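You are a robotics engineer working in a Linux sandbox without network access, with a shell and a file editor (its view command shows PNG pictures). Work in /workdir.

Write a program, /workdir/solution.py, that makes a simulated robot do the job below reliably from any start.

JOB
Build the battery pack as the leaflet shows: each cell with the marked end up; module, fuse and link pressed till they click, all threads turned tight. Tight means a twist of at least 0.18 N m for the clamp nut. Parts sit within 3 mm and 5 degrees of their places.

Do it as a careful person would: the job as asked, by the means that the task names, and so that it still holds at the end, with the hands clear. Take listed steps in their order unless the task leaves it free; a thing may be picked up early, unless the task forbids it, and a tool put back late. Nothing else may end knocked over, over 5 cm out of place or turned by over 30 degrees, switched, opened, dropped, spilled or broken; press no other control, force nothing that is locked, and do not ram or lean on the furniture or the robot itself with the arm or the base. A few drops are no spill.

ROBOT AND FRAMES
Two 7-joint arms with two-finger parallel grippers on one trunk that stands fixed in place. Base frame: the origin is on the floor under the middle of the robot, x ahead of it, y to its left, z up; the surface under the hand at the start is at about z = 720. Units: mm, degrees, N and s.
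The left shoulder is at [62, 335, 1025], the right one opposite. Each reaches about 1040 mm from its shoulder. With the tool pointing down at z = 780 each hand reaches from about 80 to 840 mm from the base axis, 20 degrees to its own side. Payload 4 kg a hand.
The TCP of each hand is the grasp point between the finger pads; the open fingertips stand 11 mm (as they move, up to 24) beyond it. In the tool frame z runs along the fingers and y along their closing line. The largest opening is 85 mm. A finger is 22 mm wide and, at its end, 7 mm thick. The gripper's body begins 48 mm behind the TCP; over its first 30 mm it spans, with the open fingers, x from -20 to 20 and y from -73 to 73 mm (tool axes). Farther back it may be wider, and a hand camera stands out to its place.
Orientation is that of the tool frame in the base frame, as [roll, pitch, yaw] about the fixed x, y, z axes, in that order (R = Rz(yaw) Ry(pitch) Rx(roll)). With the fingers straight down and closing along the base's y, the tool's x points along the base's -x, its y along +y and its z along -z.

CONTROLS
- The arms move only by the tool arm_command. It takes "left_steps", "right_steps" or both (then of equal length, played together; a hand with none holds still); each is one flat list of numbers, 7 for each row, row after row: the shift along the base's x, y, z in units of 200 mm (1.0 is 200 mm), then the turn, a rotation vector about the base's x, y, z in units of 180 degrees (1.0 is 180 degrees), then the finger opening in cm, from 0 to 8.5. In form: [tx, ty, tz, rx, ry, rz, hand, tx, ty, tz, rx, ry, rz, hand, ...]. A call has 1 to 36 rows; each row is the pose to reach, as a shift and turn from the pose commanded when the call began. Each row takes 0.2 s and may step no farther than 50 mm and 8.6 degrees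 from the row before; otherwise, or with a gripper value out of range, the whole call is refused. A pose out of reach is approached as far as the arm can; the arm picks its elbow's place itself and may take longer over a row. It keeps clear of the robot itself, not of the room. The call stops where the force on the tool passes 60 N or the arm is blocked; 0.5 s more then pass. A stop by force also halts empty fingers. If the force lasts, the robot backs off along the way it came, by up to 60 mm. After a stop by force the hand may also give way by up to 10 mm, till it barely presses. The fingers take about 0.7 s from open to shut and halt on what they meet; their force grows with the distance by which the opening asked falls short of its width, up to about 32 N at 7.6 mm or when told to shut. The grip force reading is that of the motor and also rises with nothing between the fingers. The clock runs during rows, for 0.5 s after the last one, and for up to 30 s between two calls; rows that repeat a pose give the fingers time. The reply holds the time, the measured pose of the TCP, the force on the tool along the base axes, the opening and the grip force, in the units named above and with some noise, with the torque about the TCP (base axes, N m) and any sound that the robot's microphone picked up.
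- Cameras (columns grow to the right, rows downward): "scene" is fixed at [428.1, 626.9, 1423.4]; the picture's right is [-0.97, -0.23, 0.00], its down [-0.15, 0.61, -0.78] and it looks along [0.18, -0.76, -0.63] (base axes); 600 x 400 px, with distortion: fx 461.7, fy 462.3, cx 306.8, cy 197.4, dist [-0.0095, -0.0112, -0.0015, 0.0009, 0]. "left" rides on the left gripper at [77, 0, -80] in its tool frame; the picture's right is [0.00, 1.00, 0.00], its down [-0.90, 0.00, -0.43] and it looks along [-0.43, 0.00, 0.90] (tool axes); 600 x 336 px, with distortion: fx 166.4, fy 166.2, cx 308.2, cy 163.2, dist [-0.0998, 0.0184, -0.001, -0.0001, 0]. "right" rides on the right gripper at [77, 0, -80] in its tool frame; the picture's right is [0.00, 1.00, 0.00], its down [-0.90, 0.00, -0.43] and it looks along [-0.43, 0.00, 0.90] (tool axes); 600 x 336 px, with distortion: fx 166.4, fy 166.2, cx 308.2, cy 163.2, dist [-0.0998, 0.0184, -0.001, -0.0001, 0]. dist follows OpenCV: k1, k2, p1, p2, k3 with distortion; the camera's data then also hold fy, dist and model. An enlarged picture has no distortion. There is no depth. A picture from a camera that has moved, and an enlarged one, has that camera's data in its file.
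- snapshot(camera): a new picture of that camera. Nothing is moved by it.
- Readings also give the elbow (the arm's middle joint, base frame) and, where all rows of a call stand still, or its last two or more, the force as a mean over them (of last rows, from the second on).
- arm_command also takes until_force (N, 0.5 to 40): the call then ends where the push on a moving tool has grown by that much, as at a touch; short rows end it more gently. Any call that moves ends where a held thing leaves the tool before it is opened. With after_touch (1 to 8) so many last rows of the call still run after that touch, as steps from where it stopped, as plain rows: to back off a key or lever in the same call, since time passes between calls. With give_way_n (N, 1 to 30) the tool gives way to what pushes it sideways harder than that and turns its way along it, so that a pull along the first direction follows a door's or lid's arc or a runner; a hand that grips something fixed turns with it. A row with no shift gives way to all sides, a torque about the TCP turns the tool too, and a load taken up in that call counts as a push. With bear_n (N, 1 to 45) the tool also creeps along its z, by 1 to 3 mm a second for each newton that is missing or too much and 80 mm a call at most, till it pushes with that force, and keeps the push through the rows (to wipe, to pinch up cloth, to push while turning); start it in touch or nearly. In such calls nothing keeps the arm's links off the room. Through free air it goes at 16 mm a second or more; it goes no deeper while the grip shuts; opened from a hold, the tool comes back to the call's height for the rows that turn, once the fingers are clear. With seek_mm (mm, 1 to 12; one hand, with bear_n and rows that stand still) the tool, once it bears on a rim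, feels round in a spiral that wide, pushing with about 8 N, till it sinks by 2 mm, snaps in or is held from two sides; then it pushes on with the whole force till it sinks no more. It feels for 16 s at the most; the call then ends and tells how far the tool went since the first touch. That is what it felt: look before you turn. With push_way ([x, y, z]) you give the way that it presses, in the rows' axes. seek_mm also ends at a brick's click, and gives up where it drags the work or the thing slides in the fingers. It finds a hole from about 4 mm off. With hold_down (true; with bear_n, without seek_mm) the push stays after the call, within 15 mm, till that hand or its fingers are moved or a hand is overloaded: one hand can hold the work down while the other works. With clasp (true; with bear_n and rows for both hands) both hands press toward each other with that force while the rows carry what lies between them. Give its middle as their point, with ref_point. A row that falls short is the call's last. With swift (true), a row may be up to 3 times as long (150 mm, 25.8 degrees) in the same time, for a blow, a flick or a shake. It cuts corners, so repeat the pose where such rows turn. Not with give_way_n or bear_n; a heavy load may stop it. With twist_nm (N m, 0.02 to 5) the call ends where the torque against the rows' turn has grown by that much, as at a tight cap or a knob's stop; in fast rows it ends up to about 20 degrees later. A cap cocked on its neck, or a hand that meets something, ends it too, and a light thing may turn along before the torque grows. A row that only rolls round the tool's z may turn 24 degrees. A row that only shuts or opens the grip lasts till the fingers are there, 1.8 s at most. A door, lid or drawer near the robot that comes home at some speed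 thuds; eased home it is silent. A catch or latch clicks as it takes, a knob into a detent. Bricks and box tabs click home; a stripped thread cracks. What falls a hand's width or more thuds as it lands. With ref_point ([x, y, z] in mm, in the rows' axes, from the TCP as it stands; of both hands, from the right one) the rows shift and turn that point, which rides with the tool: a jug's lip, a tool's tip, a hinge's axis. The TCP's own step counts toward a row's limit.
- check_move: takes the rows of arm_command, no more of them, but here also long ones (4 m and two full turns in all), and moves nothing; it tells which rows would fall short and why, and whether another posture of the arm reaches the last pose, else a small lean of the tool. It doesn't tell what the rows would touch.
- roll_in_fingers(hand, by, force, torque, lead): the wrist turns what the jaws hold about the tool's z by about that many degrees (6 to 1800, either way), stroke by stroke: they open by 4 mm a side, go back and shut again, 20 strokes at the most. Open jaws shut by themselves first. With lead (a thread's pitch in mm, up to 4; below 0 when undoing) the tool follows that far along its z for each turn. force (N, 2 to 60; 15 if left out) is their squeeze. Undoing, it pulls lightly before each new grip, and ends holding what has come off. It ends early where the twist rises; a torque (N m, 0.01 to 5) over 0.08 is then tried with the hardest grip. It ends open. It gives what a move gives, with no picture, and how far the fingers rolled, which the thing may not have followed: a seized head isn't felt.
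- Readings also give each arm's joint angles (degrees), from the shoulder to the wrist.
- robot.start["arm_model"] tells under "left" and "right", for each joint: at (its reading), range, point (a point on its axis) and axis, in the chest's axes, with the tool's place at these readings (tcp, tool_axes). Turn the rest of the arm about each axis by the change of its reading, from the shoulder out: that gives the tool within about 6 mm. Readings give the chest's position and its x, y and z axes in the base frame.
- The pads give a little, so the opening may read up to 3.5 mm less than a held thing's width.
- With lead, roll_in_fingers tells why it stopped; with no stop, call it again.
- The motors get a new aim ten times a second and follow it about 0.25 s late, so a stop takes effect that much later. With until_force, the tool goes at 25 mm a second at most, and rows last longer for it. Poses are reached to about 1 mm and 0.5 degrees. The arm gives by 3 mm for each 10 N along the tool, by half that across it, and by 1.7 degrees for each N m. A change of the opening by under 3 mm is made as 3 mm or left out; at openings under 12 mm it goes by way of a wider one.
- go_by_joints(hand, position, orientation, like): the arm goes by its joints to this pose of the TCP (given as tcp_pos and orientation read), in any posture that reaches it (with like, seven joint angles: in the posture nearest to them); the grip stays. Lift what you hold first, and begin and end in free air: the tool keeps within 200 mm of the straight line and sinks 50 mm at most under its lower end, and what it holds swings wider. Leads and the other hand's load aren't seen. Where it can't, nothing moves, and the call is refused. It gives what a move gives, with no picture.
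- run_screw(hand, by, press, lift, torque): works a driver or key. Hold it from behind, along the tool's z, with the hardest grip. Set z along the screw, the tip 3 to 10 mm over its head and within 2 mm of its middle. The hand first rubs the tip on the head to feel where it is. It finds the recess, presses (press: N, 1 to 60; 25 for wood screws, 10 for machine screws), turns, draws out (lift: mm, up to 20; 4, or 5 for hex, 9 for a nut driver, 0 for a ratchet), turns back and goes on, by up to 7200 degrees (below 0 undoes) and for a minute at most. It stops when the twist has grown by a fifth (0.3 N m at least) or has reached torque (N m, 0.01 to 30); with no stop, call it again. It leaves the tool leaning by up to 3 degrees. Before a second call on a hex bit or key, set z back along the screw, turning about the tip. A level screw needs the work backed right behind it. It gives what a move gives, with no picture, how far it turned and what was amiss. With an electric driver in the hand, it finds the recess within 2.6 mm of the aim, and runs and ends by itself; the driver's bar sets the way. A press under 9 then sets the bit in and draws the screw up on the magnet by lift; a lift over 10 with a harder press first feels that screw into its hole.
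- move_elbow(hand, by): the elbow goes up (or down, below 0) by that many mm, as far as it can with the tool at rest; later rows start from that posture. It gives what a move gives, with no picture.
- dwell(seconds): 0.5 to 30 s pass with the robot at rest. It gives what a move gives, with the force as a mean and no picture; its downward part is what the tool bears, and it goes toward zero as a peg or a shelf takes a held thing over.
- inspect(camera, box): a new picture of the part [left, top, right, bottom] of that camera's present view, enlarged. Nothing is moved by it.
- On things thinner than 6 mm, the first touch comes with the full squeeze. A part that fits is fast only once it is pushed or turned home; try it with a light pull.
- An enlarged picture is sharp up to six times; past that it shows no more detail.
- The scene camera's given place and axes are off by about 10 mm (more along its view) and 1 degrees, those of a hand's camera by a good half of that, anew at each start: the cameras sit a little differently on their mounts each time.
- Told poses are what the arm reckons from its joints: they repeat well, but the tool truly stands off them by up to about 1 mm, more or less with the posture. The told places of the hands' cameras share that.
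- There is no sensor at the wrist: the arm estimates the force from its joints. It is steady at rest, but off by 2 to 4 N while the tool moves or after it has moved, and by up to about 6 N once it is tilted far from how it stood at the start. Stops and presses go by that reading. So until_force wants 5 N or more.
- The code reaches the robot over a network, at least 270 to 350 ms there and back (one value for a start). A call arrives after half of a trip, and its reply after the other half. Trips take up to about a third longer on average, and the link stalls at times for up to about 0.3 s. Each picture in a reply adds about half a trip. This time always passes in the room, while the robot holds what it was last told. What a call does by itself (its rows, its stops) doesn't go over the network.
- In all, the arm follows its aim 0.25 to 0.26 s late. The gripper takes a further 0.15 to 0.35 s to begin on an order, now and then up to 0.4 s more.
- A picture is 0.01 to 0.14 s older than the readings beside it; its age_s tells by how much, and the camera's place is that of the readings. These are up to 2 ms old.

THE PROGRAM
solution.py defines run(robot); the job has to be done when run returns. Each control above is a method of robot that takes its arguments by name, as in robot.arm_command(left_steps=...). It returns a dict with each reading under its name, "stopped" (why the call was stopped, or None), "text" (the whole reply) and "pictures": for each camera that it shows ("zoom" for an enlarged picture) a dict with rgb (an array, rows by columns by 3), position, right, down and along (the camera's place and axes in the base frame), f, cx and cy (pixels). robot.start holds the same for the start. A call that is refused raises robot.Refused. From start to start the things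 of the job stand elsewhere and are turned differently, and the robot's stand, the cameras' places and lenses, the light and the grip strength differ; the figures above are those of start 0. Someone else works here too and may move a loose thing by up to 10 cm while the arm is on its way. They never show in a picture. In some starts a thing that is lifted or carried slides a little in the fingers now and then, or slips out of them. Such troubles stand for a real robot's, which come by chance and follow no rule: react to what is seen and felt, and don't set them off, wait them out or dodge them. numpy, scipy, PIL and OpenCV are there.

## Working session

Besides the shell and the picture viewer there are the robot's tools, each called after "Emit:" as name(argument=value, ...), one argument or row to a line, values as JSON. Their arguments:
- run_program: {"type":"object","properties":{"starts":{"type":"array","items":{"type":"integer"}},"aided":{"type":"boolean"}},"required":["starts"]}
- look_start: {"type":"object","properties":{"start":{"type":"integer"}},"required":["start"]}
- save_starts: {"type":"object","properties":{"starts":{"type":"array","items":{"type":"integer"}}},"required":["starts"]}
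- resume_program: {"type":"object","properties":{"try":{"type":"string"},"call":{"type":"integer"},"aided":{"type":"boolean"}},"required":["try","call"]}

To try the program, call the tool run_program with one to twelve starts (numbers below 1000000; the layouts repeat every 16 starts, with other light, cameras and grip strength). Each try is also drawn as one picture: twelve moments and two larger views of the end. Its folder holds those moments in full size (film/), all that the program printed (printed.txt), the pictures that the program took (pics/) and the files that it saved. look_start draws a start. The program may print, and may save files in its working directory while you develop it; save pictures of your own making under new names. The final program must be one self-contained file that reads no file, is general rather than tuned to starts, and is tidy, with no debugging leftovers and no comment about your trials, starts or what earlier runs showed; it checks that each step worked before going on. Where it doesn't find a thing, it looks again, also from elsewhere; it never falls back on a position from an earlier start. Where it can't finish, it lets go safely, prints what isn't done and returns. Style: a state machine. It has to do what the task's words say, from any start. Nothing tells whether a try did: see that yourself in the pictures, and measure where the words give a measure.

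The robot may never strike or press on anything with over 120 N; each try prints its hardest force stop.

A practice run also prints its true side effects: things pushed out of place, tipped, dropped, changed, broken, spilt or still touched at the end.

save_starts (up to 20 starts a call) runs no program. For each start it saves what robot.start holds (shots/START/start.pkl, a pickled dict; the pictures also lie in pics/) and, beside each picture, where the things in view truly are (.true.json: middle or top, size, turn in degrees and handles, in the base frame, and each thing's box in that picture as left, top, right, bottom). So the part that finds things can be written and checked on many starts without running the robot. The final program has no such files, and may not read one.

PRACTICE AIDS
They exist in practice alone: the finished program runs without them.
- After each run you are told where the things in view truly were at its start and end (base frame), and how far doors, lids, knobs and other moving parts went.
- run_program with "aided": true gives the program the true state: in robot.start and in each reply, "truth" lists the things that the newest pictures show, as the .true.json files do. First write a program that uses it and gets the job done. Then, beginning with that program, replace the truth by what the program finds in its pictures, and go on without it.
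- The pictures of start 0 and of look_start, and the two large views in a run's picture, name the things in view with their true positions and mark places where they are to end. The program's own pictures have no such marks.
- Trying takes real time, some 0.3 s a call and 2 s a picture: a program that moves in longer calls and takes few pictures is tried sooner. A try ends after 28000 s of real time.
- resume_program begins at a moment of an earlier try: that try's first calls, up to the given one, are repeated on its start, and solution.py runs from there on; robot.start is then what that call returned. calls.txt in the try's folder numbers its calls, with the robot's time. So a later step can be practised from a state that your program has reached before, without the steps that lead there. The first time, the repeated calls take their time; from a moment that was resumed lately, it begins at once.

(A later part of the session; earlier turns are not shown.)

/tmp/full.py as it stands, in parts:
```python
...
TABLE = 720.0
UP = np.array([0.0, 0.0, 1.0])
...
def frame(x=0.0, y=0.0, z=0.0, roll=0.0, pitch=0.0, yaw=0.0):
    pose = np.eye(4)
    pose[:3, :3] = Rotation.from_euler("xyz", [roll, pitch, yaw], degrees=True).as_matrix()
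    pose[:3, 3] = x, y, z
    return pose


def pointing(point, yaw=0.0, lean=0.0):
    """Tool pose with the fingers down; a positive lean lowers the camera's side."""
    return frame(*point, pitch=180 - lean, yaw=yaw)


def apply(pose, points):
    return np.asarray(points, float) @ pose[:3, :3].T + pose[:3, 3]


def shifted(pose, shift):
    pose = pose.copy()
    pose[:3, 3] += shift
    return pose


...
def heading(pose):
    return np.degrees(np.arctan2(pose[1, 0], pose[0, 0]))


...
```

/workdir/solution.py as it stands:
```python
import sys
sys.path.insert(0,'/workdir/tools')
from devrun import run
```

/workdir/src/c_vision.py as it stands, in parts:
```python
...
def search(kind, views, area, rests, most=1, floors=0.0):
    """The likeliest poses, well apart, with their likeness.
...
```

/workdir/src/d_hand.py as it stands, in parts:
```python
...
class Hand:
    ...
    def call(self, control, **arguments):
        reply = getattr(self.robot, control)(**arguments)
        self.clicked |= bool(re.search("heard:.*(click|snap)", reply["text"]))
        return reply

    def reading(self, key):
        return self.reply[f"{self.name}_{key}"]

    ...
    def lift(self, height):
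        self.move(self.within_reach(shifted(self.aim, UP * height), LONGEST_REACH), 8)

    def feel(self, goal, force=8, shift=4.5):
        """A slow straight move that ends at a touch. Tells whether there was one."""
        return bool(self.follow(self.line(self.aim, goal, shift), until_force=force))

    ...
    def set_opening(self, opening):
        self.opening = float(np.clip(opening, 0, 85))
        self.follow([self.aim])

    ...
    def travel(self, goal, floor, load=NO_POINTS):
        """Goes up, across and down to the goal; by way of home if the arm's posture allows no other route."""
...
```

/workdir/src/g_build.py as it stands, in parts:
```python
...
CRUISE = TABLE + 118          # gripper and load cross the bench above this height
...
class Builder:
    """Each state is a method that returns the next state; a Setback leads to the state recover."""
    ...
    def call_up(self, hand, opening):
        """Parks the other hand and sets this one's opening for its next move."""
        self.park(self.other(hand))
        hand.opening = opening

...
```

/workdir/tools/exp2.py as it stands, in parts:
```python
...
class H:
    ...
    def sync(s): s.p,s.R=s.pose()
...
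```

View /tmp/fit.png

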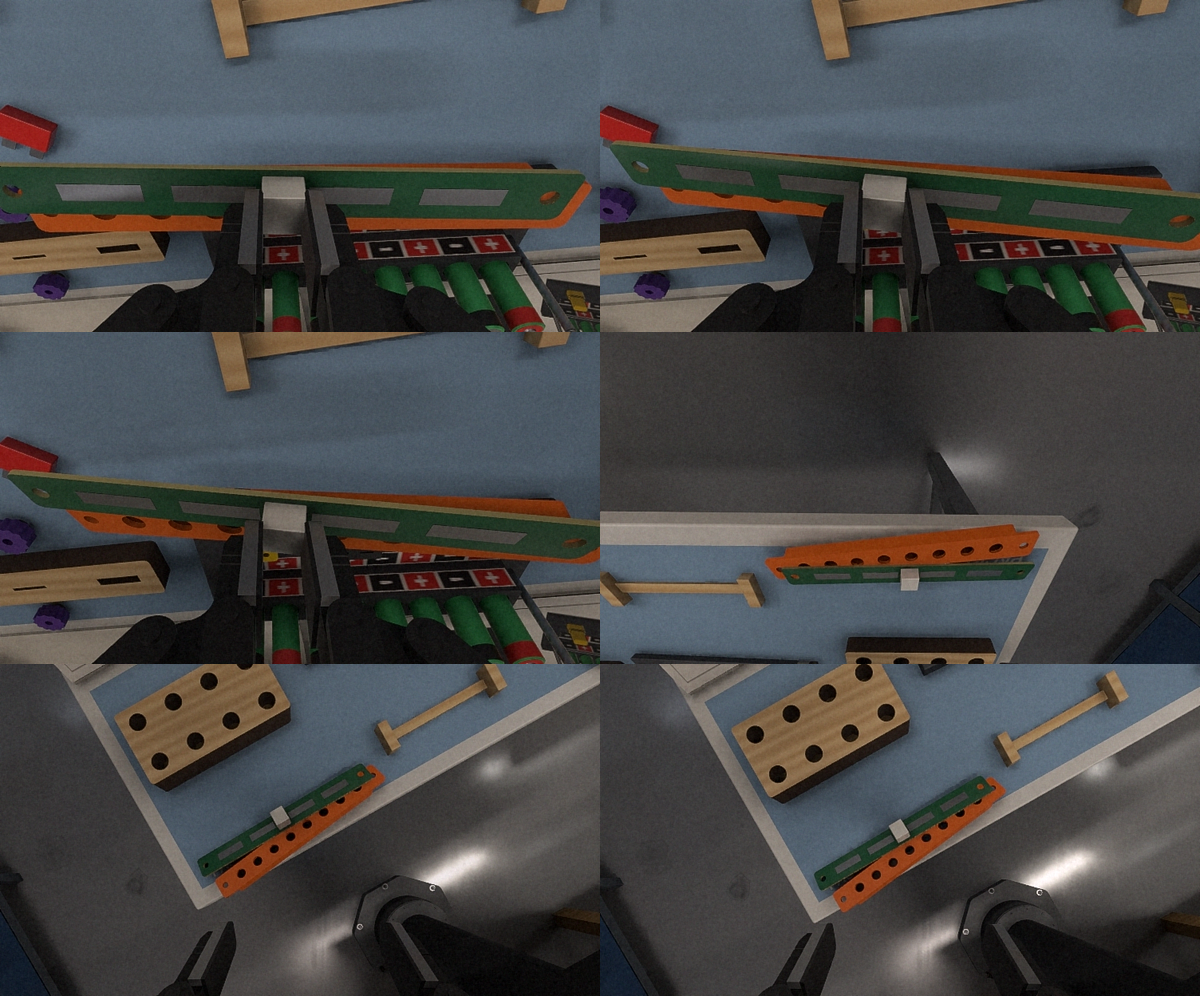

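```bash
cd /workdir; cat tools/opt.sh; cat > tools/p_l10.py <<'E'
def tru(name):
    PX.n+=1; T=PX.r.snapshot(camera='scene').get('truth') or []
    return [next(t for t in T if t['name']==n) for n in name]
def rel():
    try: c,s=tru(['cell clamp','contact strip'])
    except StopIteration: LOG('    REL hidden'); return
    C=frame(*c['centre'],yaw=c['yaw']%180-90); S=frame(*s['centre'],yaw=s['yaw']%180-90)
    LOG('    REL',(inv(C)@S)[:3,3],'yaw',heading(inv(C)@S).round(1),'tilts',c['tilt'],s['tilt'],'clamp',c['centre'])
    return C,S
def squeeze(self,hand,y,secs,opening=70):
    C,S=rel(); mid=(apply(C,(0,y,0))+apply(S,(0,y,0)))/2
    tool=pointing((mid[0],mid[1],TABLE+3+24),(heading(C)+heading(S))/2+90*hand.side,0)
    self.call_up(hand,opening); hand.travel(shifted(tool,UP*60),CRUISE); hand.feel(tool); hand.set_opening(0)
    for k in range(secs//10):
        hand.reply=hand.call('dwell',seconds=10); LOG('    width',hand.width,hand.reading('grasp_force'))
        if k%3==2: rel()
    hand.set_opening(opening); hand.lift(80); rel()
def choose(self):
    hand=self.hands[0]
    squeeze(self,hand,100,90)
    return None
Builder.choose=choose
E
tools/opt.sh patch p_l10.py
```

```text
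#!/bin/bash
# usage: opt.sh [stop N] [resume RUN CALL]; also installs the dev solution.py
python3 - "$@" <<'P'
import sys,json,re
a=sys.argv[1:]; o={}
if 'stop' in a: o['stop']=int(a[a.index('stop')+1])
if 'until' in a: o['until']=int(a[a.index('until')+1])
if 'patch' in a: o['patch']=a[a.index('patch')+1]
if 'setbacks' in a: o['setbacks']=int(a[a.index('setbacks')+1])
if 'as' in a: o['as']=a[a.index('as')+1]
if 'resume' in a: o['resume']=a[a.index('resume')+1]; o['call']=int(a[a.index('resume')+2])
s=open('/workdir/src/g_build.py').read(); o['states']=re.findall(r'    def (\w+)\(self\)',s[s.index('# -- states'):])
json.dump(o,open('/workdir/tools/opt.json','w'))
open('/workdir/solution.py','w').write("import sys\nsys.path.insert(0,'/workdir/tools')\nfrom devrun import run\n")
P
```

Emit:
run_program(
  starts=[490],
  aided=true,
)

```text
start 490: the program ran to its end; ended at 272 s after 111 calls; force stops 0; side effects: none; picture: runs/049_start490/film.png
truly, at the start (base frame, mm): pack cradle middle [733.0, 40.0, 765.0], turned -94.0 degrees; pack cell middle [575.0, 354.0, 752.0], turned 25.0 degrees; pack cell middle [743.0, 394.0, 752.0], turned 56.0 degrees; pack cell middle [618.0, 324.0, 752.0], turned 49.0 degrees; pack cell middle [715.0, 323.0, 758.0], turned -90.0 degrees; pack cell middle [588.0, 224.0, 752.0], turned 161.0 degrees; pack cell middle [715.0, 277.0, 758.0], turned -90.0 degrees; pack cell middle [633.0, 171.0, 752.0], turned -65.0 degrees; pack cell middle [772.0, 256.0, 752.0], turned -163.0 degrees; cell clamp middle [631.0, -1.0, 726.0], turned 82.0 degrees; contact strip middle [619.0, -7.0, 738.0], turned -100.0 degrees; clamp nut middle [671.0, -200.0, 727.0], turned 85.0 degrees; clamp nut middle [776.0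, -230.0, 727.0], turned -102.0 degrees; guard module middle [527.0, -162.0, 729.0], turned 60.0 degrees; pack fuse middle [620.0, -161.0, 724.0], turned -129.0 degrees; arming link middle [631.0, -304.0, 726.0], turned 171.0 degrees
truly, at the end (base frame, mm): pack cradle middle [733.0, 40.0, 765.0], turned -94.0 degrees; pack cell middle [575.0, 354.0, 752.0], turned 25.0 degrees; pack cell middle [743.0, 394.0, 752.0], turned 56.0 degrees; pack cell middle [618.0, 324.0, 752.0], turned 49.0 degrees; pack cell middle [715.0, 323.0, 758.0], turned -90.0 degrees; pack cell middle [588.0, 224.0, 752.0], turned 161.0 degrees; pack cell middle [715.0, 277.0, 758.0], turned -90.0 degrees; pack cell middle [633.0, 171.0, 752.0], turned -65.0 degrees; pack cell middle [772.0, 256.0, 752.0], turned -163.0 degrees; cell clamp middle [629.0, -1.0, 726.0], turned 83.0 degrees; contact strip middle [613.0, -7.0, 738.0], turned -104.0 degrees; clamp nut middle [671.0, -200.0, 727.0], turned 85.0 degrees; clamp nut middle [776.0, -230.0, 727.0], turned -102.0 degrees; guard module middle [527.0, -162.0, 729.0], turned 60.0 degrees; pack fuse middle [620.0, -161.0, 724.0], turned -129.0 degrees; arming link middle [631.0, -304.0, 726.0], turned 171.0 degrees
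Not done: cell 1 (plus up), cell 3 (plus up), cell 5 (plus up), cell 7 (plus up), cell 2 (minus up), cell 4 (minus up), cell 6 (minus up), cell 8 (minus up), clamp, contact strip, right nut, left nut, guard module, fuse, link
```

```bash
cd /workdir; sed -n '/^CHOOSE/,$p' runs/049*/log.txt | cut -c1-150
```

```text
CHOOSE #89 t114
    REL [-11.05  -7.61  12.  ] yaw -2.0 tilts 0 2 clamp [631.0, -1.0, 726.0]
  #92 t151 r  p[ 399.6 -519.8 1019.6] w85.3 F[-2  0  1] e[-0.6  0.1  0.4] 
  #94 t157 l  p[639.8  96.6 807.1] w70.5 F[ 1 -1  1] e[-0.1  0.3 -0.3] 
  #95 t160 l {'until_force': 8} p[640.   96.  746.7] w70.5 F[0 1 0] e[ 0.1 -0.3 -0.7] 
  #96 t166 l  p[640.2  95.9 747.4] w34.3 F[0 1 0] e[ 0.3 -0.4  0. ] 
  #97 t177 r dwell{'seconds': 10} p[ 399.6 -519.8 1019.5] w85.3 F[-1 -1  1]  
    width 34.1 57.3
  #98 t188 r dwell{'seconds': 10} p[ 399.6 -519.9 1019.5] w85.3 F[-1 -1  1]  
    width 34.1 57.7
  #99 t199 r dwell{'seconds': 10} p[ 399.6 -519.8 1019.6] w85.3 F[-1 -1  1]  
    width 33.5 57.3
    REL [-11.05  -7.61  11.  ] yaw -2.0 tilts 0 2 clamp [630.0, -1.0, 727.0]
  #101 t210 r dwell{'seconds': 10} p[ 399.6 -519.9 1019.5] w85.3 F[-1 -1  1]  
    width 33.5 57.7
  #102 t221 r dwell{'seconds': 10} p[ 399.6 -519.8 1019.6] w85.3 F[-1 -1  1]  
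    width 32.5 57.5
  #103 t232 r dwell{'seconds': 10} p[ 399.6 -519.8 1019.6] w85.3 F[-1 -1  1]  
    width 31.7 57.3
    REL [-14.02  -8.03  11.  ] yaw -5.0 tilts 0 1 clamp [629.0, -1.0, 727.0]
  #105 t244 r dwell{'seconds': 10} p[ 399.6 -519.8 1019.5] w85.3 F[-1 -1  1]  
    width 31.2 57.1
  #106 t254 r dwell{'seconds': 10} p[ 399.6 -519.8 1019.5] w85.3 F[-1 -1  1]  
    width 30.4 57.2
  #107 t265 r dwell{'seconds': 10} p[ 399.6 -519.9 1019.6] w85.3 F[-1 -1  1]  
    width 29.6 58.1
    REL [-15.15  -7.91  11.  ] yaw -7.0 tilts 0 1 clamp [629.0, -1.0, 727.0]
  #109 t268 l  p[639.7  96.  747.8] w70.5 F[0 0 0] e[-0.2 -0.3  0.4] 
  #110 t271 l  p[639.9  95.8 828.1] w70.5 F[-2  0  0] e[-0.  -0.5  0.7] 
    REL [-15.15  -7.91  12.  ] yaw -7.0 tilts 0 1 clamp [629.0, -1.0, 726.0]
PRINT Not done: cell 1 (plus up), cell 3 (plus up), cell 5 (plus up), cell 7 (plus up), cell 2 (minus up), cell 4 (minus up), cell 6 (minus up), cell 
END t271 ['cell 1 (plus up)', 'cell 3 (plus up)', 'cell 5 (plus up)', 'cell 7 (plus up)', 'cell 2 (minus up)', 'cell 4 (minus up)', 'cell 6 (minus up)
```

```bash
cd /workdir; cp runs/049_start490/ck/89.pkl runs/049_start490/ck/111.pkl; python3 - <<'E'
s=open('tools/p_l10.py').read()
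s=s[:s.index('def choose')]+'''def sync(self):
    for h in self.hands: h.reply=PX.start; h.aim=h.pose
def choose(self):
    hand=self.hands[0]; sync(self)
    squeeze(self,hand,-100,90,80)
    return None
Builder.choose=choose
'''
open('tools/p_l10.py','w').write(s.replace("if k%3==2: rel()","if k%2==1: rel()"))
E
tools/opt.sh patch p_l10.py resume 049_start490 111
```

```text
(no output)
```

Emit:
resume_program(
  try="049_start490",
  call=111,
  aided=true,
)

```text
start 490: the program ran to its end; ended at 391 s after 21 calls; force stops 0; side effects: none; picture: runs/050_start490/film.png
truly, at the start (base frame, mm): pack cradle middle [733.0, 40.0, 765.0], turned -94.0 degrees; pack cell middle [575.0, 354.0, 752.0], turned 25.0 degrees; pack cell middle [743.0, 394.0, 752.0], turned 56.0 degrees; pack cell middle [618.0, 324.0, 752.0], turned 49.0 degrees; pack cell middle [715.0, 323.0, 758.0], turned -90.0 degrees; pack cell middle [588.0, 224.0, 752.0], turned 161.0 degrees; pack cell middle [715.0, 277.0, 758.0], turned -90.0 degrees; pack cell middle [633.0, 171.0, 752.0], turned -65.0 degrees; pack cell middle [772.0, 256.0, 752.0], turned -163.0 degrees; cell clamp middle [631.0, -1.0, 726.0], turned 82.0 degrees; contact strip middle [619.0, -7.0, 738.0], turned -100.0 degrees; clamp nut middle [671.0, -200.0, 727.0], turned 85.0 degrees; clamp nut middle [776.0, -230.0, 727.0], turned -102.0 degrees; guard module middle [527.0, -162.0, 729.0], turned 60.0 degrees; pack fuse middle [620.0, -161.0, 724.0], turned -129.0 degrees; arming link middle [631.0, -304.0, 726.0], turned 171.0 degrees
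truly, at the end (base frame, mm): pack cradle middle [733.0, 40.0, 765.0], turned -94.0 degrees; pack cell middle [575.0, 354.0, 752.0], turned 25.0 degrees; pack cell middle [743.0, 394.0, 752.0], turned 56.0 degrees; pack cell middle [618.0, 324.0, 752.0], turned 49.0 degrees; pack cell middle [715.0, 323.0, 758.0], turned -90.0 degrees; pack cell middle [588.0, 224.0, 752.0], turned 161.0 degrees; pack cell middle [715.0, 277.0, 758.0], turned -90.0 degrees; pack cell middle [633.0, 171.0, 752.0], turned -65.0 degrees; pack cell middle [772.0, 256.0, 752.0], turned -163.0 degrees; cell clamp middle [630.0, -1.0, 726.0], turned 82.0 degrees; contact strip middle [613.0, -7.0, 738.0], turned -105.0 degrees; clamp nut middle [671.0, -200.0, 727.0], turned 85.0 degrees; clamp nut middle [776.0, -230.0, 727.0], turned -102.0 degrees; guard module middle [527.0, -162.0, 729.0], turned 60.0 degrees; pack fuse middle [620.0, -161.0, 724.0], turned -129.0 degrees; arming link middle [631.0, -304.0, 726.0], turned 171.0 degrees
Not done: cell 1 (plus up), cell 3 (plus up), cell 5 (plus up), cell 7 (plus up), cell 2 (minus up), cell 4 (minus up), cell 6 (minus up), cell 8 (minus up), clamp, contact strip, right nut, left nut, guard module, fuse, link
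```

```bash
cd /workdir; grep -v "dwell" runs/050*/log.txt | cut -c1-150
```

```text
CHOOSE #111 t0
    REL [-15.15  -7.91  12.  ] yaw -7.0 tilts 0 1 clamp [629.0, -1.0, 726.0]
  #114 t276 l  p[ 602.1 -100.5  806.9] w80.3 F[ 0  0 -1] e[-0.   0.  -0.5] 
  #115 t280 l {'until_force': 8} p[ 602.3 -100.5  747. ] w80.3 F[0 1 0] e[ 0.2  0.  -0.4] 
  #116 t286 l  p[ 602.6 -100.8  747.9] w53.6 F[1 1 2] e[ 0.5 -0.3  0.5] 
    width 53.6 58.4
    width 53.6 57.4
    REL [-15.01  -8.17  11.  ] yaw -7.0 tilts 0 1 clamp [630.0, -1.0, 727.0]
    width 53.6 57.6
    width 53.6 57.7
    REL [-15.01  -8.17  11.  ] yaw -6.0 tilts 0 1 clamp [629.0, -1.0, 727.0]
    width 53.6 57.7
    width 53.6 57.5
    REL [-15.01  -8.17  11.  ] yaw -6.0 tilts 0 1 clamp [629.0, -1.0, 727.0]
    width 53.6 57.8
    width 53.6 58.3
    REL [-16.    -8.31  11.  ] yaw -6.0 tilts 0 1 clamp [630.0, -1.0, 727.0]
    width 53.6 57.3
  #130 t387 l  p[ 602.1 -101.   747. ] w80.1 F[ 1  0 -1] e[-0.  -0.5 -0.4] 
  #131 t390 l  p[ 602.  -100.5  827.9] w80.1 F[ 0  1 -1] e[-0.1  0.   0.5] 
    REL [-16.    -8.31  12.  ] yaw -7.0 tilts 0 1 clamp [630.0, -1.0, 726.0]
PRINT Not done: cell 1 (plus up), cell 3 (plus up), cell 5 (plus up), cell 7 (plus up), cell 2 (minus up), cell 4 (minus up), cell 6 (minus up), cell 
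END t390 ['cell 1 (plus up)', 'cell 3 (plus up)', 'cell 5 (plus up)', 'cell 7 (plus up)', 'cell 2 (minus up)', 'cell 4 (minus up)', 'cell 6 (minus up)
```

```bash
cd /workdir; rm -rf /tmp/claims; mkdir -p /tmp/claims; chmod 777 /tmp/claims; python3 - <<'E'
s=open('tools/p_l10.py').read()
s=s[:s.index('def squeeze')]+'''import os
def is10():
    return any(t['name']=='contact strip' and norm(np.array(t['centre'])-(619,-7,738))<2 for t in PX.start['truth'])
def variant():
    LOG('cwd',os.getcwd())
    x=re.search(r'start(\\d+)',os.getcwd())
    if x: return int(x[1])//16%3
    for k in range(3):
        try: os.close(os.open('/tmp/claims/%d'%k,os.O_CREAT|os.O_EXCL)); return k
        except FileExistsError: pass
        except OSError: break
    return int(PX.start['pictures']['left']['cx']*10)%3
def grip_at(self,hand,y,opening):
    C,S=rel(); mid=(apply(C,(0,y,0))+apply(S,(0,y,0)))/2
    tool=pointing((mid[0],mid[1],TABLE+3+24),(heading(C)+heading(S))/2+90*hand.side,0)
    self.call_up(hand,opening); hand.travel(shifted(tool,UP*60),CRUISE); hand.feel(tool); hand.set_opening(0)
def wait(hand,s):
    PX.n+=1; hand.reply=PX.r.dwell(seconds=s); return hand.width
def survey(self):
    hand=self.hands[0]; v=variant(); LOG('variant',v)
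    grip_at(self,hand,100,60); w=[hand.width]
    while len(w)<15 and w[-1]>w[0]-2: w.append(wait(hand,10))
    LOG('W',w); hand.set_opening(60); hand.lift(80)
    grip_at(self,hand,-110,80)
    for k in range(10):
        w=[]
        for j in range(8):
            if v==2:
                for by in (6,-6):
                    PX.n+=1; hand.reply=PX.r.roll_in_fingers(hand='left',by=by,force=60)
                hand.aim=hand.pose; hand.opening=hand.width
            if v==0: hand.set_opening(hand.width+5)
            if v!=1: hand.set_opening(0)
            w.append(wait(hand,{0:8,1:10,2:0.5}[v]))
        LOG('W',hand.reply['time_s'],w); rel()
        if w[-1]<40: break
    hand.set_opening(80); hand.lift(80); rel()
    return None
if is10(): Builder.survey=survey
'''
open('tools/p_l10.py','w').write(s)
E
tools/opt.sh patch p_l10.py; tools/build.sh
```

```text
undefined set()
unused []
self attrs unknown {'__dict__'}
2162 lines; over 120: 18
```

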